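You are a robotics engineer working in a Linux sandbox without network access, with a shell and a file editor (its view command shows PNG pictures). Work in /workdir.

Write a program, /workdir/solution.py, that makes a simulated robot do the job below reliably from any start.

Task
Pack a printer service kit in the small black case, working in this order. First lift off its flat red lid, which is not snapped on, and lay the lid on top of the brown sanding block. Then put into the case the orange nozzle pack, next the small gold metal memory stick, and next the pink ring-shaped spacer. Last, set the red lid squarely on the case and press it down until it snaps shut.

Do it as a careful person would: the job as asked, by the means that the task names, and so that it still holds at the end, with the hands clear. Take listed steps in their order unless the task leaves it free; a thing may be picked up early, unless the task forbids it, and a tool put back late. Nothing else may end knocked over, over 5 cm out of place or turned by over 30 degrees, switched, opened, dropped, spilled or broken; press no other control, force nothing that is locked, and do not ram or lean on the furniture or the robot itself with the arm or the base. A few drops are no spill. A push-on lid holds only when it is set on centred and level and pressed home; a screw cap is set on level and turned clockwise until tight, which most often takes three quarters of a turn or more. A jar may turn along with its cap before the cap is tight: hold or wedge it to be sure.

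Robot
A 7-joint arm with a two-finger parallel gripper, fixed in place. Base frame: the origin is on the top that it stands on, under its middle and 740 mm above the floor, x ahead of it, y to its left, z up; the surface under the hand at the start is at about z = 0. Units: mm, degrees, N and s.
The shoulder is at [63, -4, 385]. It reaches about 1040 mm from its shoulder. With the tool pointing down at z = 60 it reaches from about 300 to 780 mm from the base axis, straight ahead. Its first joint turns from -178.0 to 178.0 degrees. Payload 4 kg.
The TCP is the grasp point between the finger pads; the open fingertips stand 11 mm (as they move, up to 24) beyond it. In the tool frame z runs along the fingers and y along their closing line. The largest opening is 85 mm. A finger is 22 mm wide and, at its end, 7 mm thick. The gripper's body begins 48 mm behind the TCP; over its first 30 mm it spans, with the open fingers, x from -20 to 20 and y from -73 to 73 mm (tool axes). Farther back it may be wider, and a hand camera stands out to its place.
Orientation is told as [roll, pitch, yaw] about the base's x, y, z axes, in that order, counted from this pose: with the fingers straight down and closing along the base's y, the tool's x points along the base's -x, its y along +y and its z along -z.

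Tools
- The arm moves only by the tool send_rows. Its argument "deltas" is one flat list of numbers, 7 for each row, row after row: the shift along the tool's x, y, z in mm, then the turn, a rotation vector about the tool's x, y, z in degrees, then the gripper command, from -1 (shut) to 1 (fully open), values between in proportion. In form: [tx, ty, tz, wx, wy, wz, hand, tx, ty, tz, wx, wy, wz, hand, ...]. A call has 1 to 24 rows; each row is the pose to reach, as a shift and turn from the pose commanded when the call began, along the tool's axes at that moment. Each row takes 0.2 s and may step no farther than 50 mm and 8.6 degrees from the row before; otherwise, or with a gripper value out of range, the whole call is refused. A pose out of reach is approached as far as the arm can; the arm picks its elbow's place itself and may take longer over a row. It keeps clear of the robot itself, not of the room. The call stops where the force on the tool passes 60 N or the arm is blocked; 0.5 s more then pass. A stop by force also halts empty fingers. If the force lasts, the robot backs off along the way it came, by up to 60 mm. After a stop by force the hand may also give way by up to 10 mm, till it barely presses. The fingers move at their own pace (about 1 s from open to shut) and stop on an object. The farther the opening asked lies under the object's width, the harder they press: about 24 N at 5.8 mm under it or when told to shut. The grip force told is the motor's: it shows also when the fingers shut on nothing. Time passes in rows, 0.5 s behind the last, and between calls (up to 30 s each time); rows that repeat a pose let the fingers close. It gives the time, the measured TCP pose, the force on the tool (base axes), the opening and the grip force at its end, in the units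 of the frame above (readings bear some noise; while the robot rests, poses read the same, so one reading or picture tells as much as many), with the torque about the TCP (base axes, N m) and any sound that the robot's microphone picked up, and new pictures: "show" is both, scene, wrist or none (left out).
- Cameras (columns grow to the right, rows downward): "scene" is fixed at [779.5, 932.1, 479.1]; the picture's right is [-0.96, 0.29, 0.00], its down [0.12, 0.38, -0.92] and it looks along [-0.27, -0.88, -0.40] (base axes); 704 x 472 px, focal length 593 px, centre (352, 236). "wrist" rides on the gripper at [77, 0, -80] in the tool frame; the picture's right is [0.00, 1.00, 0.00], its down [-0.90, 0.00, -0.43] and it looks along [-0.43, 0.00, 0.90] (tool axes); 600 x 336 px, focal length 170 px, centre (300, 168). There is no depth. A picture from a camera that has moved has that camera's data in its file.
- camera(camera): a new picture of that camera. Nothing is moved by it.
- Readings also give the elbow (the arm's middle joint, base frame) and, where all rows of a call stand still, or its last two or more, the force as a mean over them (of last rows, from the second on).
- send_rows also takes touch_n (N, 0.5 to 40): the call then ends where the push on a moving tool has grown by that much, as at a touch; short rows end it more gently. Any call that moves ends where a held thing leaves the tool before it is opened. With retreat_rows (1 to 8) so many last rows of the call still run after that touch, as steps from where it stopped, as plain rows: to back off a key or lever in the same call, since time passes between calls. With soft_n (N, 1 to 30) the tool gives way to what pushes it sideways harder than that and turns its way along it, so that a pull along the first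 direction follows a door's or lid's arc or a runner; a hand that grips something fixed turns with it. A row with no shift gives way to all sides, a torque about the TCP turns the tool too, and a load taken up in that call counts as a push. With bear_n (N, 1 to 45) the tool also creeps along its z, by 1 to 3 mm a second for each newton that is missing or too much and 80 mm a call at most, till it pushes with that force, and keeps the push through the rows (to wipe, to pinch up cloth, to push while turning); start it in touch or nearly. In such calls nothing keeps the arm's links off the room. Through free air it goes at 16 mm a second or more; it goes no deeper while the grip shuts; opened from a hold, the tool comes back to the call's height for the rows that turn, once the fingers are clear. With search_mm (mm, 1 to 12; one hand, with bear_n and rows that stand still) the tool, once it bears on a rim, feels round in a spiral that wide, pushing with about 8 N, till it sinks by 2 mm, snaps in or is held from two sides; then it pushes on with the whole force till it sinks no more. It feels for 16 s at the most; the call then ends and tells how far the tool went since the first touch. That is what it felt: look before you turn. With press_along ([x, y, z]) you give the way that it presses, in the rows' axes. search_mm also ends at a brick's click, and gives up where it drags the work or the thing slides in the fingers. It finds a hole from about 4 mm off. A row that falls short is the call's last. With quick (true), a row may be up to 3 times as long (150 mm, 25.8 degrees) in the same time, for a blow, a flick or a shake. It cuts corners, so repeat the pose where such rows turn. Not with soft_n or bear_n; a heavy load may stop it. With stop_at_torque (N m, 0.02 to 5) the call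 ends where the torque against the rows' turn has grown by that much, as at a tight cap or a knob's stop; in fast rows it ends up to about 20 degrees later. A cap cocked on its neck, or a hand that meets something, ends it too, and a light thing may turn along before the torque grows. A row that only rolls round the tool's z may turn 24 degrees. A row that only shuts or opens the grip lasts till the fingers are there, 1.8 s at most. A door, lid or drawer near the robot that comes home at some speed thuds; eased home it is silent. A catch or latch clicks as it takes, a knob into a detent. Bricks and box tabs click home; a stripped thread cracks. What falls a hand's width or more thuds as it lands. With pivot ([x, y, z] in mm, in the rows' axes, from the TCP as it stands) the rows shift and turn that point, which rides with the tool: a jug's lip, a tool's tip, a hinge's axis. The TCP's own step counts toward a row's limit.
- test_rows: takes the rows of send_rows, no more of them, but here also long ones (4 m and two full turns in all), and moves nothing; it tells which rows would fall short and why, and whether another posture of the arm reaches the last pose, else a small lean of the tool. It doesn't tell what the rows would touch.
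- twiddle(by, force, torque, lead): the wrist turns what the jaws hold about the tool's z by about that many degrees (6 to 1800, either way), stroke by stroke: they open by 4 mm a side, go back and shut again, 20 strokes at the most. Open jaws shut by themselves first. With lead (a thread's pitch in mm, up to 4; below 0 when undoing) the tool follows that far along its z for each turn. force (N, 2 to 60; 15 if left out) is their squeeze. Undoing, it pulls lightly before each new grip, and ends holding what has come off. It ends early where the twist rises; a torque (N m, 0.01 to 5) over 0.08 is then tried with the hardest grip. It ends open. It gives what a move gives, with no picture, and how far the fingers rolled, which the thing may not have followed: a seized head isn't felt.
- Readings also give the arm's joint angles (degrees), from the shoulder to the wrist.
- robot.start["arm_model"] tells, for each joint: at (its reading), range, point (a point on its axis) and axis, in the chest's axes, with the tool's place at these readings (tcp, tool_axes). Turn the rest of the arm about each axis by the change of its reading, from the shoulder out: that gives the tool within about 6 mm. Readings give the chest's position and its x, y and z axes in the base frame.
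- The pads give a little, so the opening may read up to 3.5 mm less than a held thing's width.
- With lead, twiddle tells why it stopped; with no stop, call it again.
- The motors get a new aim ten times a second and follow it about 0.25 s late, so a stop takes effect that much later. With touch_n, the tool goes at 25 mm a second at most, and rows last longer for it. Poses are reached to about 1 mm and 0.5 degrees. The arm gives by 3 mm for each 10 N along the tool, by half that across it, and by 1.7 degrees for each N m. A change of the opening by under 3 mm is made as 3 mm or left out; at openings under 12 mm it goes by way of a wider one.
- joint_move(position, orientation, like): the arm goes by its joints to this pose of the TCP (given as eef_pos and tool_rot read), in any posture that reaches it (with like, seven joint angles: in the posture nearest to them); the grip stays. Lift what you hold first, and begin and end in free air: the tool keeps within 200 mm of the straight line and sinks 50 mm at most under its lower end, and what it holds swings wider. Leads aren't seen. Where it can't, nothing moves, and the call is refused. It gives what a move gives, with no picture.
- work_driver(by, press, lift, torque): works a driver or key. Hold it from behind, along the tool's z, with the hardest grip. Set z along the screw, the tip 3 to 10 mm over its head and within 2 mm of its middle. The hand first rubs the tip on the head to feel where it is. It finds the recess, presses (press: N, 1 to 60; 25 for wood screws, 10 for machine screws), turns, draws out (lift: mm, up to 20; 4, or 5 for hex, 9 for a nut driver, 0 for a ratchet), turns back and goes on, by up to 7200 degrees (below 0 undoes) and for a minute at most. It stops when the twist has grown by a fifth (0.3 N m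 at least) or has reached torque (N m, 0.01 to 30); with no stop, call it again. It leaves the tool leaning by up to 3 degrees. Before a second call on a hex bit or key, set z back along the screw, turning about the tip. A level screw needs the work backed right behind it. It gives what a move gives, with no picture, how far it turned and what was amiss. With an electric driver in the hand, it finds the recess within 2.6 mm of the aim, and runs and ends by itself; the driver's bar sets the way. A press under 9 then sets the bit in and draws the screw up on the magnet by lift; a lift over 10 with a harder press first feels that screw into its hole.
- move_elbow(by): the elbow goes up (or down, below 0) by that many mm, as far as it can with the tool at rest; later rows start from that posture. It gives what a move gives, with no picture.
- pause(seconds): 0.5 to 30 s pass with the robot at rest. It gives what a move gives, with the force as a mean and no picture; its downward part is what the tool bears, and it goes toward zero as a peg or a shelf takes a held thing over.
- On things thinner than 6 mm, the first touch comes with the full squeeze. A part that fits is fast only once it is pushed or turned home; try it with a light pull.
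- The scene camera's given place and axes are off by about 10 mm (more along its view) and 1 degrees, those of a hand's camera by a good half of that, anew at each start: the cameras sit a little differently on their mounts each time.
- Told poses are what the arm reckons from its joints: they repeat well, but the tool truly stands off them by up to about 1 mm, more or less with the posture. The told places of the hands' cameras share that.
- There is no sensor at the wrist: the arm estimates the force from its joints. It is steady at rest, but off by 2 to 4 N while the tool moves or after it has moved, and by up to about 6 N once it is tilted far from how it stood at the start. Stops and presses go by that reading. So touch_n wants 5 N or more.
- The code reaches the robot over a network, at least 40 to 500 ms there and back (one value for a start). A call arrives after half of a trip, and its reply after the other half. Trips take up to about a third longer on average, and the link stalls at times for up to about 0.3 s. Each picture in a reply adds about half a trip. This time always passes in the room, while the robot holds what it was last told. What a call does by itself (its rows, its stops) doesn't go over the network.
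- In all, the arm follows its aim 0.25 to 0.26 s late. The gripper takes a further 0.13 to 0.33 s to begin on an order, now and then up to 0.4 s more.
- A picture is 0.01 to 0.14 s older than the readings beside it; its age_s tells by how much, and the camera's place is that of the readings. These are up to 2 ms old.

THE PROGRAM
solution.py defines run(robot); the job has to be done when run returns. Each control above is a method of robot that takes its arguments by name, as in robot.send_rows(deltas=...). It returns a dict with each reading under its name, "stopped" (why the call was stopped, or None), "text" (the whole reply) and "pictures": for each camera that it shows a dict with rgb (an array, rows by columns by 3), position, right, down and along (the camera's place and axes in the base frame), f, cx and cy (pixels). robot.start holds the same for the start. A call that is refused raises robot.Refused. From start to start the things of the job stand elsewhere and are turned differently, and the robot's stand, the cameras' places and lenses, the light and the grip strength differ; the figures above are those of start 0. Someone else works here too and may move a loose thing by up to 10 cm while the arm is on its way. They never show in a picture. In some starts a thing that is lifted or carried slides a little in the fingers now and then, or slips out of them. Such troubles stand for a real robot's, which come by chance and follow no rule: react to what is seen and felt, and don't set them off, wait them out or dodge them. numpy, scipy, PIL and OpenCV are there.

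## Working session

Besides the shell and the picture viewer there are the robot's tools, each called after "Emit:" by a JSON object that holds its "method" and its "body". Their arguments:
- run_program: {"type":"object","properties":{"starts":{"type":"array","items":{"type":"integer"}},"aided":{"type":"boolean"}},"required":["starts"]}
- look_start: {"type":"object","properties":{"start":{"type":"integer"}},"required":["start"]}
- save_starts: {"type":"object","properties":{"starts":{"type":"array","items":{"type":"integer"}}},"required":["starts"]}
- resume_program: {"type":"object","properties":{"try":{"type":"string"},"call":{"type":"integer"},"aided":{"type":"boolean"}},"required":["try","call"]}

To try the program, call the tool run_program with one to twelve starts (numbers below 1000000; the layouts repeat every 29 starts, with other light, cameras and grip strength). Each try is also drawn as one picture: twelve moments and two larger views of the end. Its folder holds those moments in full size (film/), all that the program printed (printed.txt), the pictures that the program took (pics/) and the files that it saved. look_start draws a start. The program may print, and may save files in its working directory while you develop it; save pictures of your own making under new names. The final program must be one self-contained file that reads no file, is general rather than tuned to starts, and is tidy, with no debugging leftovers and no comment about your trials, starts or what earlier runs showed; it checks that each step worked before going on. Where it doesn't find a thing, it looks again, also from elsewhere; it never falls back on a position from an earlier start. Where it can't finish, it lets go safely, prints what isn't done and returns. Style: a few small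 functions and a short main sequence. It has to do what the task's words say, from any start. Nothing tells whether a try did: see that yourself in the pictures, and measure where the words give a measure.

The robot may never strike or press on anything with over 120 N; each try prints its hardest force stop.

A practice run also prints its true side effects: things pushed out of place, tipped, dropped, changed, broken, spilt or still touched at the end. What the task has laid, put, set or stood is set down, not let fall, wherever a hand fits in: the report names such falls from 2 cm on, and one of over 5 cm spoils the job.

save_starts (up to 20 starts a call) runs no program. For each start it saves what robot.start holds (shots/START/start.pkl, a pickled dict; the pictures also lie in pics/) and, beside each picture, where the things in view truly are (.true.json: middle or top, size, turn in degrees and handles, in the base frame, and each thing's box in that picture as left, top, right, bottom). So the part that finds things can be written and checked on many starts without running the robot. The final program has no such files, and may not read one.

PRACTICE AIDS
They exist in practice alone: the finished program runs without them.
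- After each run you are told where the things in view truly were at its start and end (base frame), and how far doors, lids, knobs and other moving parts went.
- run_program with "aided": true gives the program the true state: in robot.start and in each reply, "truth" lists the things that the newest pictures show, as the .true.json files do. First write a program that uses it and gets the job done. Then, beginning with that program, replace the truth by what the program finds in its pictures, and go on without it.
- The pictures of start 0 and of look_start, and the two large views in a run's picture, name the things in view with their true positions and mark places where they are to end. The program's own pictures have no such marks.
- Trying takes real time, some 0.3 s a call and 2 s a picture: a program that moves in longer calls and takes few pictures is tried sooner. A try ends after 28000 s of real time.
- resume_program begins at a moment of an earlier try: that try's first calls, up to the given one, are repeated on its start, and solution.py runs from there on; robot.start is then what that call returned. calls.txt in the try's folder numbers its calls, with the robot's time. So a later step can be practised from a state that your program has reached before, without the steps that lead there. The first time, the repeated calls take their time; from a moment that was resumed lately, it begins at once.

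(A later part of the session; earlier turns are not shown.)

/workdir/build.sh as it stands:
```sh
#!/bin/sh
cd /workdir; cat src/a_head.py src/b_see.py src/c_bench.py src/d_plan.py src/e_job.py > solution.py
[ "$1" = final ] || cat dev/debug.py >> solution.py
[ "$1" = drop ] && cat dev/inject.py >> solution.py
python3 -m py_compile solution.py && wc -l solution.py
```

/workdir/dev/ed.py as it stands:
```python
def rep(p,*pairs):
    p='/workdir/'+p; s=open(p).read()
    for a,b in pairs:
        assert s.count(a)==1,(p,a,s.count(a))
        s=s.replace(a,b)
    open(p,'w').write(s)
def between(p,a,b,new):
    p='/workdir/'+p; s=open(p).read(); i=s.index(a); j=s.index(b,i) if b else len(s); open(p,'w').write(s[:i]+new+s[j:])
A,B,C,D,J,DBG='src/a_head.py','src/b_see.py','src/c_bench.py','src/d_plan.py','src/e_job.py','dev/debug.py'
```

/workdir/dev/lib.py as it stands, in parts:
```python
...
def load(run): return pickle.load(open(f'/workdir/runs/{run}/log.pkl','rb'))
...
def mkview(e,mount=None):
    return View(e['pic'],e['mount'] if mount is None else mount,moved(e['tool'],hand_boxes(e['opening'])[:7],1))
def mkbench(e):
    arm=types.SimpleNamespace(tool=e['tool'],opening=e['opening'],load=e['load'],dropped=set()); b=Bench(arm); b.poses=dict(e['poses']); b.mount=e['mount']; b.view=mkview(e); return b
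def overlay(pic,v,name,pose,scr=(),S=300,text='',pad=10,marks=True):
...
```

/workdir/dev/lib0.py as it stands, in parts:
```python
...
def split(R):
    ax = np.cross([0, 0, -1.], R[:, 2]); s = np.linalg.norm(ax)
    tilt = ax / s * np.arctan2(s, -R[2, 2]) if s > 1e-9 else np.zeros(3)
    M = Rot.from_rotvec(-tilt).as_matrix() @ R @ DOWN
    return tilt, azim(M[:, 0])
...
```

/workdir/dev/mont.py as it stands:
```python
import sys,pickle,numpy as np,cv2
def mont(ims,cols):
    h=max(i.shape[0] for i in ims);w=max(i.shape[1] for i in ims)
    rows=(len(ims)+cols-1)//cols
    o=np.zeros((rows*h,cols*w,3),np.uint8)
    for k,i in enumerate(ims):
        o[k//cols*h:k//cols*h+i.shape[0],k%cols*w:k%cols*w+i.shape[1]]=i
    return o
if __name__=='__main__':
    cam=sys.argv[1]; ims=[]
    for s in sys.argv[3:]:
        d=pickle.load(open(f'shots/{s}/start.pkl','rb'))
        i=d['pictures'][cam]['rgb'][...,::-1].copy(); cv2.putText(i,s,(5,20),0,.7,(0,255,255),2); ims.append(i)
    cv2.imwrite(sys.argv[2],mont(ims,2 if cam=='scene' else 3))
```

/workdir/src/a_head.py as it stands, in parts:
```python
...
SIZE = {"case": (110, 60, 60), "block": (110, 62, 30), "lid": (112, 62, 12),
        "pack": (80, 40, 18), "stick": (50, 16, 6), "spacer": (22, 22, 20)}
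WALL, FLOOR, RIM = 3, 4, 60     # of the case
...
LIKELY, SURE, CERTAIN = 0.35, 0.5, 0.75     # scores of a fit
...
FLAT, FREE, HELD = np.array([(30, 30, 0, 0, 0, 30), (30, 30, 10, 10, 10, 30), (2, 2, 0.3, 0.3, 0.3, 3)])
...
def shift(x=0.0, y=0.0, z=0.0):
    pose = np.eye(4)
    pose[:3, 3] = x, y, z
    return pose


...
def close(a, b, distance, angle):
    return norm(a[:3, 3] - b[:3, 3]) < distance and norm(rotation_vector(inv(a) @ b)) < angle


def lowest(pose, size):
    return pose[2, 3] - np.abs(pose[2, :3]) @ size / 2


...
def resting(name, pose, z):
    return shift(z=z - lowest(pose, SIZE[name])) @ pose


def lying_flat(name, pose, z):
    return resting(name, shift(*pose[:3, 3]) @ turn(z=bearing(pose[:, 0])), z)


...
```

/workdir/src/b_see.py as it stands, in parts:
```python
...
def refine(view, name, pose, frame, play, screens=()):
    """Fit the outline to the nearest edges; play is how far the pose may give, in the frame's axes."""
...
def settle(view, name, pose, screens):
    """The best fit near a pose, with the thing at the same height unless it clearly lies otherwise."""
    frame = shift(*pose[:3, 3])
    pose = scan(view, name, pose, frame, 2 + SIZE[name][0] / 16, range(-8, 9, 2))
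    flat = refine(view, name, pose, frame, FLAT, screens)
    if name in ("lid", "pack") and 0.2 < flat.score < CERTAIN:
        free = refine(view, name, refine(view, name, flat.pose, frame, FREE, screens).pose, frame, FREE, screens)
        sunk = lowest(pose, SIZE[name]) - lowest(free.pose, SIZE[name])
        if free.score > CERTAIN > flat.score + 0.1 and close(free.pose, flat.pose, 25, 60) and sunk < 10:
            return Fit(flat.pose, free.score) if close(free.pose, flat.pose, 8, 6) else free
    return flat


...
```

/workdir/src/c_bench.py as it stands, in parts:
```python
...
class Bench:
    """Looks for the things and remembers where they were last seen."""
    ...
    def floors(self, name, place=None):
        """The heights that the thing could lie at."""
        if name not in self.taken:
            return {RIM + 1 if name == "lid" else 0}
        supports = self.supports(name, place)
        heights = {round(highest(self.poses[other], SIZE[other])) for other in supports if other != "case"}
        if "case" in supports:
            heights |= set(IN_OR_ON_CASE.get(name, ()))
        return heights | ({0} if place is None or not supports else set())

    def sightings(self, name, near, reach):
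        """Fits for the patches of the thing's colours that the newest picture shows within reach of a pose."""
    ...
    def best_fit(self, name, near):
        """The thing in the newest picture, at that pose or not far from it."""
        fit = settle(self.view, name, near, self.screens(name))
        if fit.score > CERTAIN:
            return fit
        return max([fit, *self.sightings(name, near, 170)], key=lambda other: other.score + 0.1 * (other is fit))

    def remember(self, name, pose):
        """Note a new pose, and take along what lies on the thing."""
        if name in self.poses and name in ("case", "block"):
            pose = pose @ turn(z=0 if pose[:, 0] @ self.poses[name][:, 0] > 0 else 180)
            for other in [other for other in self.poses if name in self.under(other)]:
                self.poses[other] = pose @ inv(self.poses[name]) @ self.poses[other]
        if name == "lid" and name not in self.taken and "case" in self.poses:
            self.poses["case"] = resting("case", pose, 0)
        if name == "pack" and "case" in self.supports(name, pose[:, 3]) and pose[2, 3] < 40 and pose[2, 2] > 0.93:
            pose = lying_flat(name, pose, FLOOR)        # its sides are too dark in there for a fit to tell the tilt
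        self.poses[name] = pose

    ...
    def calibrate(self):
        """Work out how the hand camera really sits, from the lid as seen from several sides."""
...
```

```bash
cd /workdir; grep -v '^[0-9]* #' runs/045_start1013/events.txt | head -42 | paste -sd' ' | cut -c1-1500; python3 - <<'EOF'
import sys; sys.path.insert(0,'/workdir/dev')
from lib import *
L=load('045_start1013'); ims=[]
for k in range(4,11):
    e=L[k]; b=mkbench(e)
    if 'lid' not in b.poses: continue
    f=b.best_fit('lid',b.poses['lid']); place=b.poses['lid'][:3,3]
    g=refine(b.view,'lid',f.pose,shift(*place),FREE)
    ims.append(overlay(e['pic'],b.view,'lid',g.pose,S=340,text=f'{k} {f.score:.2f} {g.score:.2f} {g.pose[:3,3].round()}',pad=20))
cv2.imwrite('/tmp/o.png',mont(ims,4))
EOF
```

```text
pic 0 wrist pic 1 wrist pic 2 wrist pic 3 wrist 11 fit lid 0.48 [477.0, 208.0, 67.0] moved 6 pic 4 wrist 14 fit lid 0.49 [486.0, 207.0, 67.0] moved 9 pic 5 wrist 19 fit lid 0.96 [496.0, 192.0, 60.0] moved 19 19 confirm lid [481. 212.  67.] True pic 5 pic 6 wrist 23 fit lid 0.44 [482.0, 205.0, 60.0] moved 19 pic 7 wrist 31 fit lid 0.94 [497.0, 198.0, 60.0] moved 6 pic 8 wrist 42 fit lid 0.34 [485.0, 214.0, 67.0] moved 26 pic 9 wrist 49 fit lid 0.45 [485.0, 201.0, 60.0] moved 13 pic 10 wrist 52 fit lid 0.31 [488.0, 201.0, 60.0] moved 12 52 RETRY the views of the lid don't agree pic 11 wrist 55 fit lid 0.98 [478.0, 204.0, 51.0] moved 23 pic 12 wrist pic 13 wrist 57 fit lid 0.95 [476.0, 203.0, 51.0] moved 2 pic 14 wrist 59 fit lid 0.69 [477.0, 202.0, 51.0] moved 1 59 confirm lid [478. 204.  51.] True pic 14 pic 15 wrist 66 fit lid 0.98 [483.0, 206.0, 51.0] moved 7 pic 16 wrist 77 fit lid 0.39 [487.0, 199.0, 51.0] moved 11 pic 17 wrist 88 fit lid 0.35 [484.0, 215.0, 67.0] moved 21 pic 18 wrist 94 fit lid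 0.91 [473.0, 201.0, 51.0] moved 4 pic 19 wrist 97 fit lid 0.94 [477.0, 202.0, 51.0] moved 1 97 mount [ -1.8  -6.2 -16.1] pic 20 wrist pic 21 wrist
```

View /tmp/o.png

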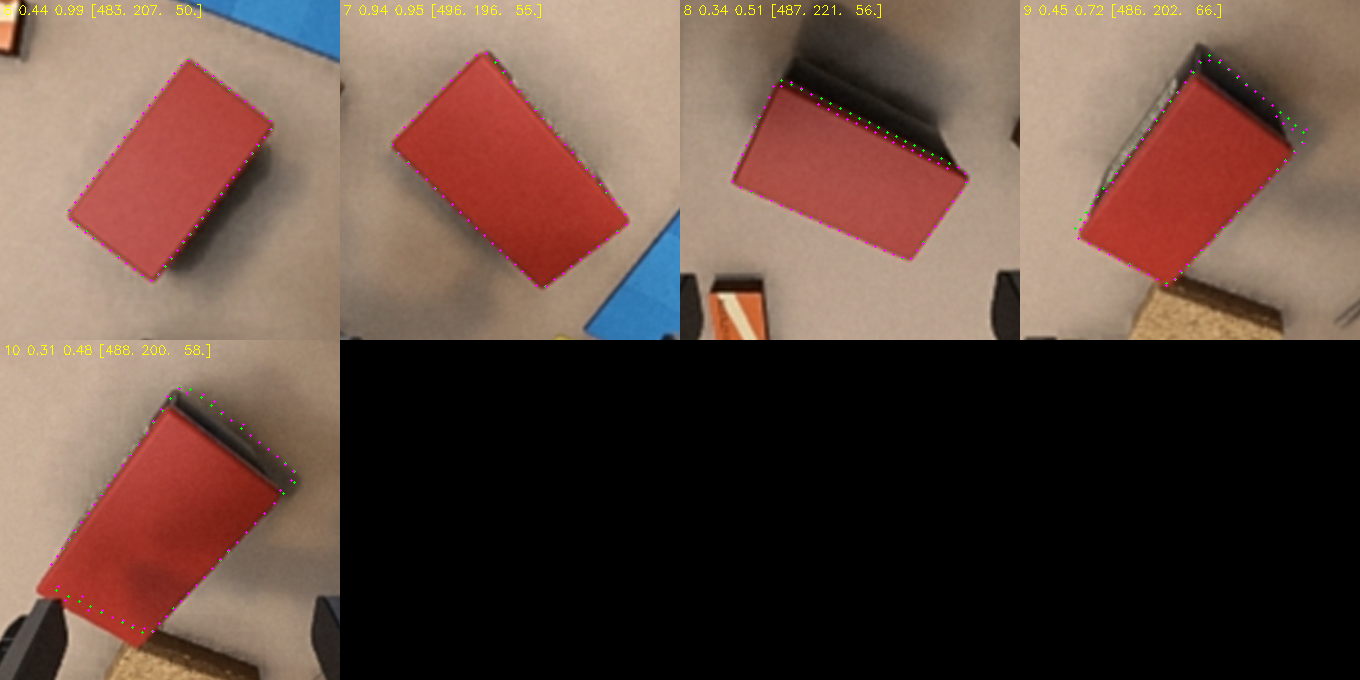

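```bash
cd /workdir; grep -h " mount " runs/0[2-9]*/events.txt | sed 's/.*\[//;s/\]//' | sort -u | python3 -c "
import sys,numpy as np
A=np.array([l.split() for l in sys.stdin],float); print(len(A),A.std(0).round(1),A.min(0),A.max(0)); print(np.sort(A[:,2])[:8],np.sort(A[:,2])[-8:])"
```

```text
160 [3.7 3.4 6.2] [-15.5  -9.8 -16.6] [ 8.3  7.1 14.1]
[-16.6 -16.1 -14.2 -13.9 -13.7 -13.5 -13.2 -12.9] [ 9.1  9.2  9.8 10.4 11.1 11.2 11.7 14.1]
```

```bash
cd /workdir; python3 - <<'EOF'
import sys; sys.path.insert(0,'dev')
from ed import *
rep(B,('''        sunk = lowest(pose, SIZE[name]) - lowest(free.pose, SIZE[name])
        if free.score > CERTAIN > flat.score + 0.1 and close(free.pose, flat.pose, 25, 60) and sunk < 10:
''','''        sunk = name == "pack" and lowest(free.pose, SIZE[name]) < lowest(pose, SIZE[name]) - 10
        if free.score > CERTAIN > flat.score + 0.1 and close(free.pose, flat.pose, 25, 60) and not sunk:
'''))
rep(C,('''        if name not in self.taken:
            return {RIM + 1 if name == "lid" else 0}
''','''        if name not in self.taken:      # the lid may seem higher or lower until the camera is calibrated
            return {RIM - 14, RIM + 1, RIM + 16} if name == "lid" else {0}
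'''),('''            self.poses["case"] = resting("case", pose, 0)
''','''            self.poses["case"] = lying_flat("case", pose, 0)
'''))
EOF
cat > /tmp/cal.py <<'EOF'
import sys; sys.path.insert(0,'/workdir/dev')
from lib import *
import multiprocessing
def work(a):
    run,extra=a; L=load(run); n=next(k for k,e in enumerate(L) if 'case' in e['poses']); true=L[n]['mount']; lidtrue=L[n]['poses']['lid']
    mount=true@shift(*extra); pics=list(range(n-6,n))
    arm=types.SimpleNamespace(load=None,dropped=set(),tool=np.eye(4),travel=lambda t:None); b=Bench(arm); b.mount=mount
    it=iter(pics)
    def look(): e=L[next(it)]; b.view=mkview(e,mount)
    b.look=look; look()
    f=max(b.sightings('lid',lidtrue,170),key=lambda f:f.score); b.poses['lid']=f.pose; b.locate=lambda n:True
    try: b.calibrate(); r=(inv(true)@b.mount)[:3,3].round(1)
    except (Retry,StopIteration) as t: r=repr(t)
    return run,extra,round(f.score,2),r
runs=[os.path.basename(d) for d in sorted(glob.glob('/workdir/runs/045*'))]
with multiprocessing.Pool(2) as P:
    for r in P.map(work,[(r,x) for r in runs for x in ((0,0,16),(8,-8,26),(-8,8,-26))]): print(*r)
EOF
OMP_NUM_THREADS=1 python3 /tmp/cal.py; OMP_NUM_THREADS=1 python3 dev/starts.py; python3 - <<'EOF'
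import pickle,numpy as np
R=pickle.load(open('/tmp/starts.pkl','rb'))
b=lambda v:np.degrees(np.arctan2(v[1],v[0]))
print('false',np.sort([f[0]*f[2] for r in R for f in r['wrist'] if f[1]>90])[-5:].round(2))
for r in R:
    if not any(f[0]*f[2]>.5 and f[1]<90 for f in r['wrist']): print(r['n'],round(b(r['tcp'])),np.round(b(r['lid'])),r['wrist'])
EOF
```

```text
045_start1003 (0, 0, 16) 0.96 [0.1 1.6 0.2]
045_start1003 (8, -8, 26) 0.79 Retry("the views of the lid don't agree")
045_start1003 (-8, 8, -26) 0.96 [-0.1  1.8  0.1]
045_start1013 (0, 0, 16) 0.96 [-0.2 -0.6 -0.4]
045_start1013 (8, -8, 26) 0.43 Retry("the views of the lid don't agree")
045_start1013 (-8, 8, -26) 0.93 [-0.5 -0.6 -0.2]
045_start1019 (0, 0, 16) 0.97 [ 0.8  0.4 -0.5]
045_start1019 (8, -8, 26) 0.97 [ 1.2  0.3 -0.5]
045_start1019 (-8, 8, -26) 0.97 [ 0.6  0.5 -0.5]
045_start1037 (0, 0, 16) 0.73 [-0.  -0.1 -0. ]
045_start1037 (8, -8, 26) 0.39 Retry("the views of the lid don't agree")
045_start1037 (-8, 8, -26) 0.4 [-0.9 -1.8 -0.6]
045_start1043 (0, 0, 16) 0.94 [ 1.   0.6 -0.5]
045_start1043 (8, -8, 26) 0.94 [ 1.5  0.4 -0.5]
045_start1043 (-8, 8, -26) 0.94 [-0.4  0.1 -0.1]
045_start1044 (0, 0, 16) 0.95 [-0.2 -0.  -0. ]
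045_start1044 (8, -8, 26) 0.5 [-0.2  2.4  1.3]
045_start1044 (-8, 8, -26) 0.95 [-0.1  0.1 -0.1]
045_start237 (0, 0, 16) 0.9 [ 0.6 -0.7 -0.2]
045_start237 (8, -8, 26) 0.75 Retry("the views of the lid don't agree")
045_start237 (-8, 8, -26) 0.91 [ 0.3 -0.5 -0.2]
045_start241 (0, 0, 16) 0.98 [-0.2 -0.   0. ]
045_start241 (8, -8, 26) 0.41 Retry("the views of the lid don't agree")
045_start241 (-8, 8, -26) 0.98 [-0.2  0.1  0. ]
false [0.37 0.37 0.41 0.44 0.46]
1012 63 21.0 [(0.43, 440, 0.56), (0.42, 413, 0.59), (0.33, 402, 0.78)]
1013 71 23.0 [(0.42, 466, 0.47), (0.39, 346, 0.6), (0.37, 361, 0.52)]
1016 73 32.0 [(0.49, 340, 0.62), (0.48, 320, 0.75), (0.47, 369, 0.55)]
1027 72 29.0 [(0.51, 460, 0.32), (0.48, 460, 0.32), (0.39, 438, 0.38)]
1037 -71 -36.0 [(0.89, 20, 0.52), (0.82, 23, 0.51), (0.5, 530, 0.41)]
1044 -28 4.0 [(0.77, 11, 0.59), (0.75, 12, 0.6), (0.42, 20, 0.65)]
1056 67 29.0 [(0.41, 428, 0.45), (0.38, 477, 0.41), (0.35, 449, 0.46)]
```

```bash
cd /workdir; cat dev/inject.py; ./build.sh drop
```

```text
import random
_rng = random.Random(); _plan = {'load': None, 'left': {}}
_swing = Arm.swing
def _drop_swing(arm, tool, joints, halvings=4):
    if arm.load and arm.taken_at is not _plan['load']:
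        _plan['load'] = arm.taken_at; n = arm.load[0]; _plan['left'].setdefault(n, DROPS.get(n, 0))
        _plan['at'] = _rng.choice((0, 0, 1)) if _plan['left'][n] else -1
    if arm.load and halvings == 4:
        _plan['at'] -= 1
        if _plan['at'] == -1:
            n = arm.load[0]; _plan['left'][n] -= 1
            s = _rng.random(); j = arm.joints + s * (joints - arm.joints); t = arm.above(tool_at(j))
            u = shift(*((arm.tool * (1 - s) + tool * s - t) @ arm.load[1])[:2, 3]) @ t; t = u if strain(u) < np.inf else arm.tool
            _swing(arm, t, posture(t, j), 3)
            say('DROP', n, (arm.tool @ arm.load[1])[:3, 3].round())
            arm.robot.send_rows(deltas=[0] * 6 + [min(1, 2 * (arm.opening + 8) / OPEN - 1)])
            arm.note(arm.robot.send_rows(deltas=[0] * 6 + [-1]))
    return _swing(arm, tool, joints, halvings)
Arm.swing = _drop_swing
DROPS = dict(lid=1, pack=2, stick=1, spacer=1)
1245 solution.py
```

Emit:
{"method": "run_program", "body": {"starts": [1020,1022,1024,1025,1028,1029,1031,1032]}}

```text
start 1020: the program ran to its end; ended at 504 s after 264 calls; force stops 0; side effects: none; picture: runs/046_start1020/film.png
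truly, at the start (base frame, mm): fuse case lid middle [381.0, 246.0, 67.0], turned 0.0 degrees; sanding block middle [458.0, 137.0, 15.0], turned 79.0 degrees; nozzle pack middle [810.0, 345.0, 9.0], turned 21.0 degrees; fuse case middle [381.0, 246.0, 30.0], turned 0.0 degrees; metal memory stick middle [420.0, 307.0, 3.0], turned -21.0 degrees; pink printed spacer middle [480.0, 518.0, 10.0], turned -161.0 degrees; sponge middle [250.0, 200.0, 16.0]
truly, at the end (base frame, mm): fuse case lid middle [378.0, 245.0, 67.0], turned -3.0 degrees; sanding block middle [458.0, 137.0, 15.0], turned 79.0 degrees; fuse case middle [378.0, 245.0, 30.0], turned -2.0 degrees; sponge middle [250.0, 200.0, 16.0]; tweezer leaf middle [437.0, 14.0, 4.0], turned to -0.0 degrees (shut 0.0, open 4.0); steel tweezers middle [434.0, 20.0, 4.0], turned 166.0 degrees; grey printed bracket middle [490.0, -52.0, 18.0], turned -32.0 degrees; pink printed cube middle [588.0, 12.0, 13.0], turned 116.0 degrees; wire brush middle [300.0, -68.0, 20.0], turned -179.0 degrees; blue printed gear middle [585.0, -50.0, 10.0], turned 79.0 degrees; stuck first layer middle [750.0, 190.0, 9.0], turned 180.0 degrees; spare build plate middle [750.0, 190.0, 3.0], turned 180.0 degrees; cross screwdriver middle [480.0, -120.0, 15.0], turned -178.0 degrees; microfibre cloth middle [23.0, 105.0, 3.0], its own corners [[173.0, 272.0, 3.0], [-142.0, 255.0, 4.0], [-128.0, -61.0, 3.0], [190.0, -46.0, 5.0]], 100% lying open; blue printed hook middle [651.0, -23.0, 8.0], turned -106.0 degrees; green printed cube middle [710.0, 35.0, 13.0], turned -143.0 degrees
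truly, parts that move: tweezer leaf turns from 0 (shut) to 4 (open) degrees: -0 at the start, -0 to -0 on the way, -0 at the end
113 DROP lid [366. 184.  93.]
116 RETRY the lid slipped out
Trying again: the lid slipped out.
186 DROP pack [497. 348. 119.]
188 RETRY the pack slipped out
Trying again: the pack slipped out.
216 DROP pack [438. 318. 119.]
219 RETRY the pack slipped out
Trying again: the pack slipped out.
326 LAID stick True [595. 368. 105.] [35. 64.  1. 56. -1. 60. -2.]
326 RETRY the stick had to be moved first
Trying again: the stick had to be moved first.
355 DROP stick [547. 362.  93.]
358 RETRY the stick slipped out
Trying again: the stick slipped out.
423 DROP spacer [471. 404.  99.]
424 heard thud
426 RETRY the spacer slipped out
Trying again: the spacer slipped out.
end 504 snapped True cpu 44

start 1022: the program ran to its end; ended at 615 s after 281 calls; force stops 0; side effects: none; picture: runs/046_start1022/film.png
truly, at the start (base frame, mm): fuse case lid middle [533.0, 204.0, 67.0], turned 149.0 degrees; sanding block middle [363.0, 115.0, 15.0], turned -50.0 degrees; nozzle pack middle [848.0, 286.0, 9.0], turned 102.0 degrees; fuse case middle [533.0, 204.0, 30.0], turned 150.0 degrees; metal memory stick middle [204.0, 392.0, 3.0], turned -143.0 degrees; pink printed spacer middle [603.0, 428.0, 10.0], turned -37.0 degrees; steel tweezers middle [434.0, -30.0, 4.0], turned 166.0 degrees; tweezer leaf middle [437.0, -36.0, 4.0], turned to -0.0 degrees (shut 0.0, open 4.0); grey printed bracket middle [490.0, -102.0, 18.0], turned -32.0 degrees; pink printed cube middle [588.0, -38.0, 13.0], turned 116.0 degrees; blue printed gear middle [585.0, -100.0, 10.0], turned 79.0 degrees; cross screwdriver middle [480.0, -170.0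, 15.0], turned -178.0 degrees; blue printed hook middle [651.0, -73.0, 8.0], turned -106.0 degrees; insulating tape middle [280.0, -320.0, 430.0], turned 180.0 degrees; wire brush middle [300.0, -118.0, 20.0], turned -179.0 degrees; green printed cube middle [710.0, -15.0, 13.0], turned -143.0 degrees
truly, at the end (base frame, mm): fuse case lid middle [535.0, 207.0, 67.0], turned 149.0 degrees; sanding block middle [363.0, 115.0, 15.0], turned -50.0 degrees; fuse case middle [534.0, 207.0, 30.0], turned 148.0 degrees; stuck first layer middle [750.0, 140.0, 9.0], turned 180.0 degrees; spare build plate middle [750.0, 140.0, 3.0], turned 180.0 degrees; pink printed cube middle [588.0, -38.0, 13.0], turned 116.0 degrees; steel tweezers middle [434.0, -30.0, 4.0], turned 166.0 degrees; tweezer leaf middle [437.0, -36.0, 4.0], turned to -0.0 degrees (shut 0.0, open 4.0); ruler middle [750.0, 35.0, 2.0], turned 180.0 degrees; green printed cube middle [710.0, -15.0, 13.0], turned -143.0 degrees; sponge middle [250.0, 150.0, 16.0]; blue printed hook middle [651.0, -73.0, 8.0], turned -106.0 degrees; grey printed bracket middle [490.0, -102.0, 18.0], turned -32.0 degrees; blue printed gear middle [585.0, -100.0, 10.0], turned 79.0 degrees; orange printed gear middle [765.0, -50.0, 10.0], turned 180.0 degrees; white printed spacer middle [698.0, -116.0, 10.0], turned 42.0 degrees
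truly, parts that move: tweezer leaf turns from 0 (shut) to 4 (open) degrees: -0 at the start, -0 to -0 on the way, -0 at the end
154 DROP lid [512. 198.  97.]
157 RETRY the lid slipped out
Trying again: the lid slipped out.
232 DROP pack [651. 317.  96.]
234 heard thud
237 RETRY the pack slipped out
Trying again: the pack slipped out.
293 DROP pack [499. 110. 122.]
296 RETRY the pack slipped out
Trying again: the pack slipped out.
370 RETRY the fingers missed the stick
Trying again: the fingers missed the stick.
388 RETRY the stick has moved
Trying again: the stick has moved.
412 DROP stick [451. 160.  90.]
414 heard thud
416 RETRY the stick slipped out
Trying again: the stick slipped out.
494 DROP spacer [473. 245.  98.]
497 RETRY the spacer slipped out
Trying again: the spacer slipped out.
end 614 snapped True cpu 58

start 1024: the program ran to its end; ended at 774 s after 409 calls; force stops 0; side effects: none; picture: runs/046_start1024/film.png
truly, at the start (base frame, mm): fuse case lid middle [575.0, 199.0, 67.0], turned 90.0 degrees; sanding block middle [424.0, 96.0, 15.0], turned 44.0 degrees; nozzle pack middle [721.0, 356.0, 9.0], turned 139.0 degrees; fuse case middle [575.0, 198.0, 30.0], turned 90.0 degrees; metal memory stick middle [368.0, 260.0, 3.0], turned -103.0 degrees; pink printed spacer middle [569.0, 284.0, 10.0], turned 169.0 degrees; sponge middle [250.0, 150.0, 16.0]
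truly, at the end (base frame, mm): fuse case lid middle [579.0, 199.0, 67.0], turned 90.0 degrees; sanding block middle [425.0, 95.0, 15.0], turned 43.0 degrees; fuse case middle [578.0, 199.0, 30.0], turned 90.0 degrees; stuck first layer middle [751.0, 140.0, 9.0], turned 180.0 degrees; spare build plate middle [751.0, 140.0, 3.0], turned 180.0 degrees; pink printed cube middle [591.0, -43.0, 13.0], turned 112.0 degrees; ruler middle [750.0, 35.0, 2.0], turned 180.0 degrees; green printed cube middle [710.0, -15.0, 13.0], turned -143.0 degrees; steel tweezers middle [434.0, -30.0, 4.0], turned 166.0 degrees; tweezer leaf middle [437.0, -36.0, 4.0], turned to -0.0 degrees (shut 0.0, open 4.0); blue printed hook middle [651.0, -73.0, 8.0], turned -106.0 degrees; blue printed gear middle [585.0, -100.0, 10.0], turned 79.0 degrees; grey printed bracket middle [490.0, -102.0, 18.0], turned -32.0 degrees; orange printed gear middle [765.0, -50.0, 10.0], turned 180.0 degrees; orange printed star middle [818.0, -19.0, 6.0], turned 153.0 degrees; sponge middle [250.0, 150.0, 16.0]
truly, parts that move: tweezer leaf turns from 0 (shut) to 4 (open) degrees: -0 at the start, -0 to -0 on the way, -0 at the end
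104 DROP lid [428. 180.  91.]
107 RETRY the lid slipped out
Trying again: the lid slipped out.
119 LAID lid False [437. 196. 250.] [ 29.  16.   0. 129.  11.  10. -15.]
134 DRAGGED lid
134 RETRY the lid had to be moved first
Trying again: the lid had to be moved first.
200 DROP pack [527. 246. 125.]
203 RETRY the pack slipped out
Trying again: the pack slipped out.
241 DROP pack [515. 217. 122.]
244 RETRY the pack slipped out
Trying again: the pack slipped out.
287 LAID pack True [450. 364.  96.] [42. 52. -0. 88.  0. 40. -4.]
287 RETRY the pack had to be moved first
Trying again: the pack had to be moved first.
347 RETRY the fingers missed the stick
Trying again: the fingers missed the stick.
360 RETRY the stick has moved
Trying again: the stick has moved.
379 DROP stick [365. 239.  94.]
381 heard thud
382 RETRY the stick slipped out
Trying again: the stick slipped out.
443 DROP spacer [578.  85.  96.]
444 heard thud
446 RETRY the spacer slipped out
Trying again: the spacer slipped out.
462 confirm spacer [569. -15.  11.] False pic 74
484 confirm spacer [577. 200.  14.] False pic 78
542 RETRY the fingers met something beside the spacer
Trying again: the fingers met something beside the spacer.
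557 RETRY the fingers met something beside the spacer
Trying again: the fingers met something beside the spacer.
574 RETRY the fingers met something beside the spacer
Trying again: the fingers met something beside the spacer.
587 confirm block [426.  96.  15.] False pic 90
627 RETRY the fingers met something beside the spacer
Trying again: the fingers met something beside the spacer.
672 RETRY the fingers met something beside the spacer
Trying again: the fingers met something beside the spacer.
end 774 snapped True cpu 81

start 1025: the program ran to its end; ended at 449 s after 225 calls; force stops 0; side effects: none; picture: runs/046_start1025/film.png
truly, at the start (base frame, mm): fuse case lid middle [424.0, 225.0, 67.0], turned -134.0 degrees; sanding block middle [519.0, 73.0, 15.0], turned -79.0 degrees; nozzle pack middle [505.0, 411.0, 9.0], turned 3.0 degrees; fuse case middle [425.0, 225.0, 30.0], turned -134.0 degrees; metal memory stick middle [341.0, 424.0, 3.0], turned 150.0 degrees; pink printed spacer middle [406.0, 320.0, 10.0], turned -36.0 degrees; sponge middle [250.0, 150.0, 16.0]
truly, at the end (base frame, mm): fuse case lid middle [424.0, 226.0, 67.0], turned -135.0 degrees; sanding block middle [520.0, 73.0, 15.0], turned -79.0 degrees; fuse case middle [424.0, 226.0, 30.0], turned -134.0 degrees; sponge middle [250.0, 150.0, 16.0]; steel tweezers middle [434.0, -30.0, 4.0], turned 166.0 degrees; tweezer leaf middle [437.0, -36.0, 4.0], turned to -0.0 degrees (shut 0.0, open 4.0); pink printed cube middle [588.0, -38.0, 13.0], turned 116.0 degrees; grey printed bracket middle [490.0, -102.0, 18.0], turned -32.0 degrees; stuck first layer middle [750.0, 140.0, 9.0], turned 180.0 degrees; spare build plate middle [750.0, 140.0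, 3.0], turned 180.0 degrees; blue printed gear middle [585.0, -100.0, 10.0], turned 79.0 degrees; wire brush middle [300.0, -118.0, 20.0], turned -179.0 degrees; green printed cube middle [710.0, -15.0, 13.0], turned -143.0 degrees; blue printed hook middle [651.0, -73.0, 8.0], turned -106.0 degrees; ruler middle [750.0, 35.0, 2.0], turned 180.0 degrees; cross screwdriver middle [480.0, -170.0, 15.0], turned -178.0 degrees
truly, parts that move: tweezer leaf turns from 0 (shut) to 4 (open) degrees: -0 at the start, -0 to -0 on the way, -0 at the end
99 DROP lid [422. 122.  94.]
102 RETRY the lid slipped out
Trying again: the lid slipped out.
177 DROP pack [506. 265. 111.]
181 RETRY the pack slipped out
Trying again: the pack slipped out.
217 DROP pack [492. 164. 122.]
221 RETRY the pack slipped out
Trying again: the pack slipped out.
320 DROP stick [457. 221.  88.]
323 RETRY the stick slipped out
Trying again: the stick slipped out.
345 RETRY the fingers missed the spacer
Trying again: the fingers missed the spacer.
360 RETRY the spacer has moved
Trying again: the spacer has moved.
387 DROP spacer [403. 202.  95.]
390 RETRY the spacer slipped out
Trying again: the spacer slipped out.
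end 449 snapped True cpu 33

start 1028: the program ran to its end; ended at 520 s after 285 calls; force stops 0; side effects: none; picture: runs/046_start1028/film.png
truly, at the start (base frame, mm): fuse case lid middle [398.0, 232.0, 67.0], turned -61.0 degrees; sanding block middle [432.0, 93.0, 15.0], turned -139.0 degrees; nozzle pack middle [731.0, 426.0, 9.0], turned 152.0 degrees; fuse case middle [397.0, 232.0, 30.0], turned -61.0 degrees; metal memory stick middle [252.0, 233.0, 3.0], turned -23.0 degrees; pink printed spacer middle [573.0, 331.0, 10.0], turned -132.0 degrees; pink printed cube middle [588.0, -38.0, 13.0], turned 116.0 degrees; steel tweezers middle [434.0, -30.0, 4.0], turned 166.0 degrees; tweezer leaf middle [437.0, -36.0, 4.0], turned to -0.0 degrees (shut 0.0, open 4.0); grey printed bracket middle [490.0, -102.0, 18.0], turned -32.0 degrees; green printed cube middle [710.0, -15.0, 13.0], turned -143.0 degrees; blue printed gear middle [585.0, -100.0, 10.0], turned 79.0 degrees; stuck first layer middle [750.0, 140.0, 9.0], turned 180.0 degrees; blue printed hook middle [651.0, -73.0, 8.0], turned -106.0 degrees; spare build plate middle [750.0, 140.0, 3.0], turned 180.0 degrees; sponge middle [250.0, 150.0, 16.0]
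truly, at the end (base frame, mm): fuse case lid middle [399.0, 230.0, 67.0], turned -62.0 degrees; sanding block middle [433.0, 92.0, 15.0], turned -139.0 degrees; fuse case middle [399.0, 230.0, 30.0], turned -62.0 degrees; sponge middle [250.0, 150.0, 16.0]; tweezer leaf middle [437.0, -36.0, 4.0], turned to -0.0 degrees (shut 0.0, open 4.0); steel tweezers middle [434.0, -30.0, 4.0], turned 166.0 degrees; pink printed cube middle [588.0, -38.0, 13.0], turned 116.0 degrees; grey printed bracket middle [490.0, -102.0, 18.0], turned -32.0 degrees; stuck first layer middle [750.0, 140.0, 9.0], turned 180.0 degrees; wire brush middle [300.0, -118.0, 20.0], turned -179.0 degrees; spare build plate middle [750.0, 140.0, 3.0], turned 180.0 degrees; blue printed gear middle [585.0, -100.0, 10.0], turned 79.0 degrees; green printed cube middle [710.0, -15.0, 13.0], turned -143.0 degrees; blue printed hook middle [651.0, -73.0, 8.0], turned -106.0 degrees; ruler middle [750.0, 35.0, 2.0], turned 180.0 degrees; cross screwdriver middle [480.0, -170.0, 15.0], turned -178.0 degrees
truly, parts that move: tweezer leaf turns from 0 (shut) to 4 (open) degrees: -0 at the start, -0 to -0 on the way, -0 at the end
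101 DROP lid [399. 133.  92.]
104 RETRY the lid slipped out
Trying again: the lid slipped out.
191 DROP pack [349. 223. 124.]
194 RETRY the pack slipped out
Trying again: the pack slipped out.
244 DROP pack [418. 344. 107.]
246 RETRY the pack slipped out
Trying again: the pack slipped out.
322 DROP stick [427. 281.  88.]
323 heard thud
324 RETRY the stick slipped out
Trying again: the stick slipped out.
365 LAID stick True [451. 382. 107.] [43. 66. -2. 55.  1. 79. -4.]
365 RETRY the stick had to be moved first
Trying again: the stick had to be moved first.
437 DROP spacer [528. 251.  97.]
439 RETRY the spacer slipped out
Trying again: the spacer slipped out.
end 519 snapped True cpu 70

start 1029: the program ran to its end; ended at 502 s after 274 calls; force stops 0; side effects: none; picture: runs/046_start1029/film.png
truly, at the start (base frame, mm): fuse case lid middle [378.0, 184.0, 67.0], turned 159.0 degrees; sanding block middle [547.0, 140.0, 15.0], turned -89.0 degrees; nozzle pack middle [566.0, 395.0, 9.0], turned 103.0 degrees; fuse case middle [379.0, 184.0, 30.0], turned 159.0 degrees; metal memory stick middle [132.0, 309.0, 3.0], turned 81.0 degrees; pink printed spacer middle [424.0, 399.0, 10.0], turned -171.0 degrees; steel tweezers middle [434.0, 20.0, 4.0], turned 166.0 degrees; tweezer leaf middle [437.0, 14.0, 4.0], turned to -0.0 degrees (shut 0.0, open 4.0); pink printed cube middle [588.0, 12.0, 13.0], turned 116.0 degrees; grey printed bracket middle [490.0, -52.0, 18.0], turned -32.0 degrees; blue printed gear middle [585.0, -50.0, 10.0], turned 79.0 degrees; sponge middle [250.0, 200.0, 16.0]; cross screwdriver middle [480.0, -120.0, 15.0], turned -178.0 degrees; wire brush middle [300.0, -68.0, 20.0], turned -179.0 degrees; blue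 printed hook middle [651.0, -23.0, 8.0], turned -106.0 degrees; green printed cube middle [710.0, 35.0, 13.0], turned -143.0 degrees
truly, at the end (base frame, mm): fuse case lid middle [375.0, 183.0, 67.0], turned 159.0 degrees; sanding block middle [549.0, 140.0, 15.0], turned -89.0 degrees; fuse case middle [375.0, 183.0, 30.0], turned 159.0 degrees; sponge middle [250.0, 200.0, 16.0]; tweezer leaf middle [437.0, 14.0, 4.0], turned to -0.0 degrees (shut 0.0, open 4.0); steel tweezers middle [434.0, 20.0, 4.0], turned 166.0 degrees; grey printed bracket middle [490.0, -52.0, 18.0], turned -32.0 degrees; wire brush middle [300.0, -68.0, 20.0], turned -179.0 degrees; pink printed cube middle [588.0, 12.0, 13.0], turned 116.0 degrees; blue printed gear middle [585.0, -50.0, 10.0], turned 79.0 degrees; cross screwdriver middle [480.0, -120.0, 15.0], turned -178.0 degrees; blue printed hook middle [651.0, -23.0, 8.0], turned -106.0 degrees; pliers middle [259.0, -162.0, 8.0], turned 180.0 degrees; microfibre cloth middle [23.0, 105.0, 3.0], its own corners [[174.0, 272.0, 3.0], [-142.0, 255.0, 4.0], [-128.0, -61.0, 3.0], [190.0, -46.0, 5.0]], 100% lying open; spare build plate middle [750.0, 190.0, 3.0], turned 180.0 degrees; ruler middle [750.0, 85.0, 2.0], turned 180.0 degrees
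truly, parts that move: tweezer leaf turns from 0 (shut) to 4 (open) degrees: -0 at the start, -0 to -0 on the way, -0 at the end
101 DROP lid [434. 148.  93.]
104 RETRY the lid slipped out
Trying again: the lid slipped out.
171 DROP pack [505. 340. 118.]
174 RETRY the pack slipped out
Trying again: the pack slipped out.
217 DROP pack [393. 178. 122.]
219 RETRY the pack slipped out
Trying again: the pack slipped out.
246 DROP stick [288. 287.  91.]
248 RETRY the stick slipped out
Trying again: the stick slipped out.
310 DROP spacer [444. 211.  97.]
312 heard thud
313 RETRY the spacer slipped out
Trying again: the spacer slipped out.
449 LAID lid True [502. 328. 107.] [ 12.  67.  -0. 123.  49. -72.   9.]
449 RETRY the lid didn't snap shut
Trying again: the lid didn't snap shut.
end 502 snapped True cpu 51

start 1031: the program ran to its end; ended at 524 s after 291 calls; force stops 0; side effects: none; picture: runs/046_start1031/film.png
truly, at the start (base frame, mm): fuse case lid middle [449.0, 348.0, 67.0], turned 180.0 degrees; sanding block middle [376.0, 160.0, 15.0], turned 121.0 degrees; nozzle pack middle [576.0, 305.0, 9.0], turned 78.0 degrees; fuse case middle [450.0, 348.0, 30.0], turned 180.0 degrees; metal memory stick middle [237.0, 403.0, 3.0], turned -49.0 degrees; pink printed spacer middle [499.0, 521.0, 10.0], turned 46.0 degrees; sponge middle [250.0, 200.0, 16.0]
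truly, at the end (base frame, mm): fuse case lid middle [450.0, 349.0, 67.0], turned 180.0 degrees; sanding block middle [376.0, 160.0, 15.0], turned 122.0 degrees; fuse case middle [451.0, 349.0, 30.0], turned 180.0 degrees; sponge middle [250.0, 200.0, 16.0]; steel tweezers middle [434.0, 20.0, 4.0], turned 166.0 degrees; tweezer leaf middle [437.0, 14.0, 4.0], turned to -0.0 degrees (shut 0.0, open 4.0); stuck first layer middle [750.0, 190.0, 9.0], turned 180.0 degrees; spare build plate middle [750.0, 190.0, 3.0], turned 180.0 degrees; pink printed cube middle [588.0, 12.0, 13.0], turned 116.0 degrees; grey printed bracket middle [490.0, -52.0, 18.0], turned -32.0 degrees; ruler middle [750.0, 85.0, 2.0], turned 180.0 degrees; green printed cube middle [710.0, 35.0, 13.0], turned -143.0 degrees
truly, parts that move: tweezer leaf turns from 0 (shut) to 4 (open) degrees: -0 at the start, -0 to -0 on the way, -0 at the end
95 DROP lid [461. 238.  92.]
96 heard thud
98 RETRY the lid slipped out
Trying again: the lid slipped out.
155 RETRY the fingers missed the pack
Trying again: the fingers missed the pack.
172 RETRY the pack has moved
Trying again: the pack has moved.
202 DROP pack [466. 287. 122.]
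205 RETRY the pack slipped out
Trying again: the pack slipped out.
254 DROP pack [441. 265. 109.]
257 RETRY the pack slipped out
Trying again: the pack slipped out.
270 confirm block [376. 161.  15.] False pic 48
378 DROP stick [467. 249.  91.]
381 RETRY the stick slipped out
Trying again: the stick slipped out.
444 DROP spacer [484. 506. 103.]
446 heard thud
447 RETRY the spacer slipped out
Trying again: the spacer slipped out.
end 524 snapped True cpu 57

start 1032: the program ran to its end; ended at 495 s after 260 calls; force stops 0; side effects: none; picture: runs/046_start1032/film.png
truly, at the start (base frame, mm): fuse case lid middle [378.0, 235.0, 67.0], turned 43.0 degrees; sanding block middle [415.0, 87.0, 15.0], turned 95.0 degrees; nozzle pack middle [517.0, 104.0, 9.0], turned -169.0 degrees; fuse case middle [378.0, 235.0, 30.0], turned 43.0 degrees; metal memory stick middle [140.0, 326.0, 3.0], turned -94.0 degrees; pink printed spacer middle [152.0, 425.0, 10.0], turned 105.0 degrees; sponge middle [250.0, 150.0, 16.0]
truly, at the end (base frame, mm): fuse case lid middle [376.0, 235.0, 66.0], turned 43.0 degrees; sanding block middle [415.0, 87.0, 15.0], turned 95.0 degrees; fuse case middle [376.0, 235.0, 30.0], turned 43.0 degrees; sponge middle [251.0, 149.0, 16.0]; tweezer leaf middle [437.0, -36.0, 4.0], turned to -0.0 degrees (shut 0.0, open 4.0); steel tweezers middle [434.0, -30.0, 4.0], turned 166.0 degrees; pink printed cube middle [588.0, -38.0, 13.0], turned 116.0 degrees; grey printed bracket middle [490.0, -102.0, 18.0], turned -32.0 degrees; wire brush middle [300.0, -118.0, 20.0], turned -179.0 degrees; stuck first layer middle [750.0, 140.0, 9.0], turned 180.0 degrees; spare build plate middle [750.0, 140.0, 3.0], turned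 180.0 degrees; blue printed gear middle [585.0, -100.0, 10.0], turned 79.0 degrees; microfibre cloth middle [23.0, 55.0, 3.0], its own corners [[174.0, 222.0, 3.0], [-142.0, 205.0, 4.0], [-128.0, -111.0, 3.0], [190.0, -96.0, 5.0]], 100% lying open
truly, parts that move: tweezer leaf turns from 0 (shut) to 4 (open) degrees: -0 at the start, -0 to -0 on the way, -0 at the end
96 DROP lid [319.  81.  91.]
99 RETRY the lid slipped out
Trying again: the lid slipped out.
165 DROP pack [445. 147. 125.]
168 RETRY the pack slipped out
Trying again: the pack slipped out.
205 DROP pack [478. 175. 117.]
208 RETRY the pack slipped out
Trying again: the pack slipped out.
293 DROP stick [240. 325.  92.]
296 RETRY the stick slipped out
Trying again: the stick slipped out.
364 DROP spacer [435. 177. 195.]
366 heard thud
367 RETRY the spacer slipped out
Trying again: the spacer slipped out.
376 LAID spacer False [435. 202. 250.] [ 29.  16.  -0. 129.  12.  10. -15.]
390 DRAGGED spacer
390 RETRY the spacer had to be moved first
Trying again: the spacer had to be moved first.
end 494 snapped True cpu 53
```

```bash
cd /workdir; python3 - <<'EOF'
import sys; sys.path.insert(0,'/workdir/dev')
from lib import *
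ims=[]
for d in sorted(glob.glob('/workdir/runs/046_*')+glob.glob('/workdir/runs/045_*')):
    run=os.path.basename(d); L=load(run)
    # the last picture that looks into the open case before the lid is taken again
    last=max(k for k,e in enumerate(L) if 'lid' in e['poses'] and 'case' in e['poses'] and norm((e['poses']['lid']-e['poses']['case'])[:2,3])>40 and not e['load'] and norm((e['tool']-e['poses']['case'])[:2,3])<110)
    e=L[last]; ims.append(overlay(e['pic'],mkview(e),'case',e['poses']['case'],S=250,text=f'{run} {last}',marks=False))
cv2.imwrite('/tmp/o.png',mont(ims,6))
EOF
```

```text
(no output)
```

View /tmp/o.png

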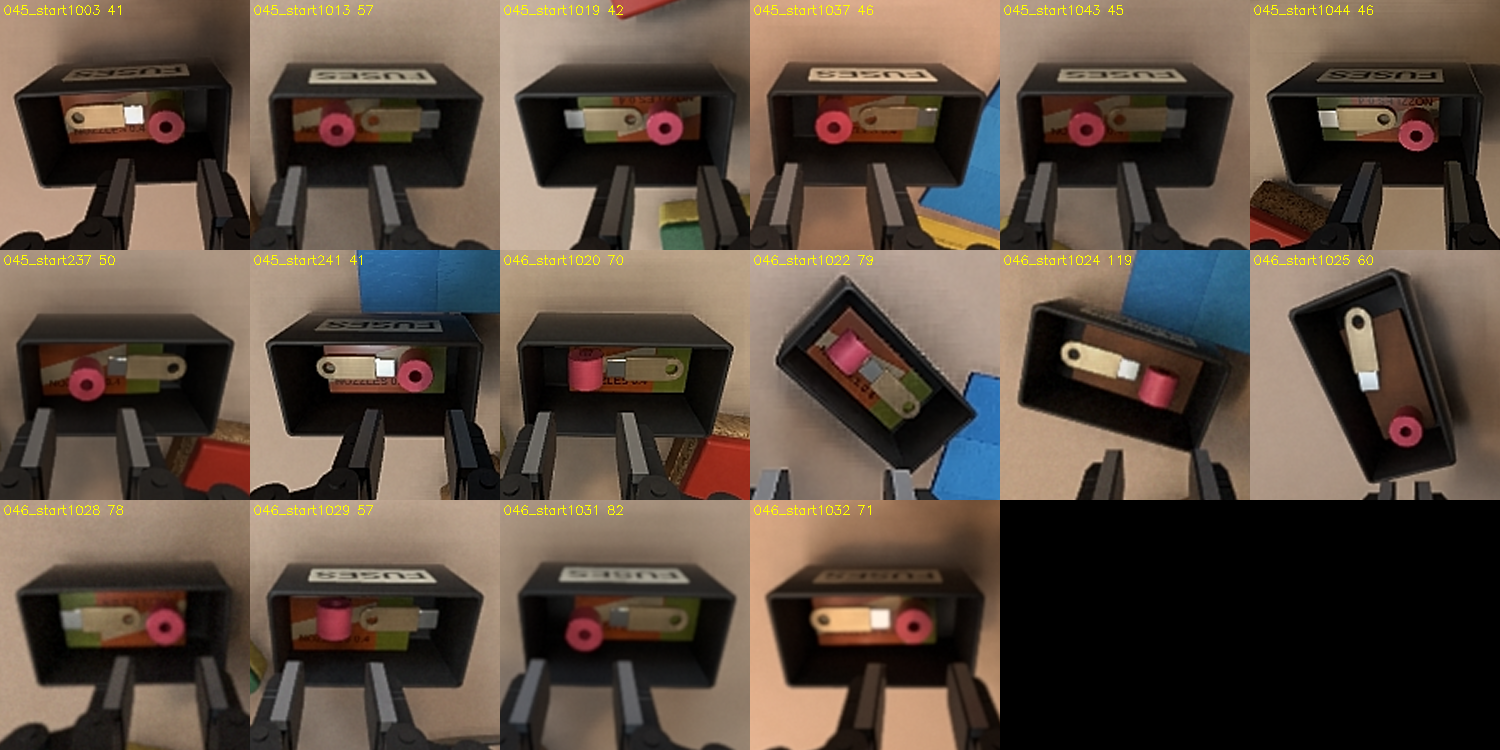

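```bash
cd /workdir; cat build.sh; ./build.sh final; wc -l solution.py; ls runs | tail -5
```

```text
#!/bin/sh
cd /workdir; cat src/a_head.py src/b_see.py src/c_bench.py src/d_plan.py src/e_job.py > solution.py
[ "$1" = final ] || cat dev/debug.py >> solution.py
[ "$1" = drop ] && cat dev/inject.py >> solution.py
python3 -m py_compile solution.py && wc -l solution.py
1170 solution.py
1170 solution.py
046_start1025
046_start1028
046_start1029
046_start1031
046_start1032
```

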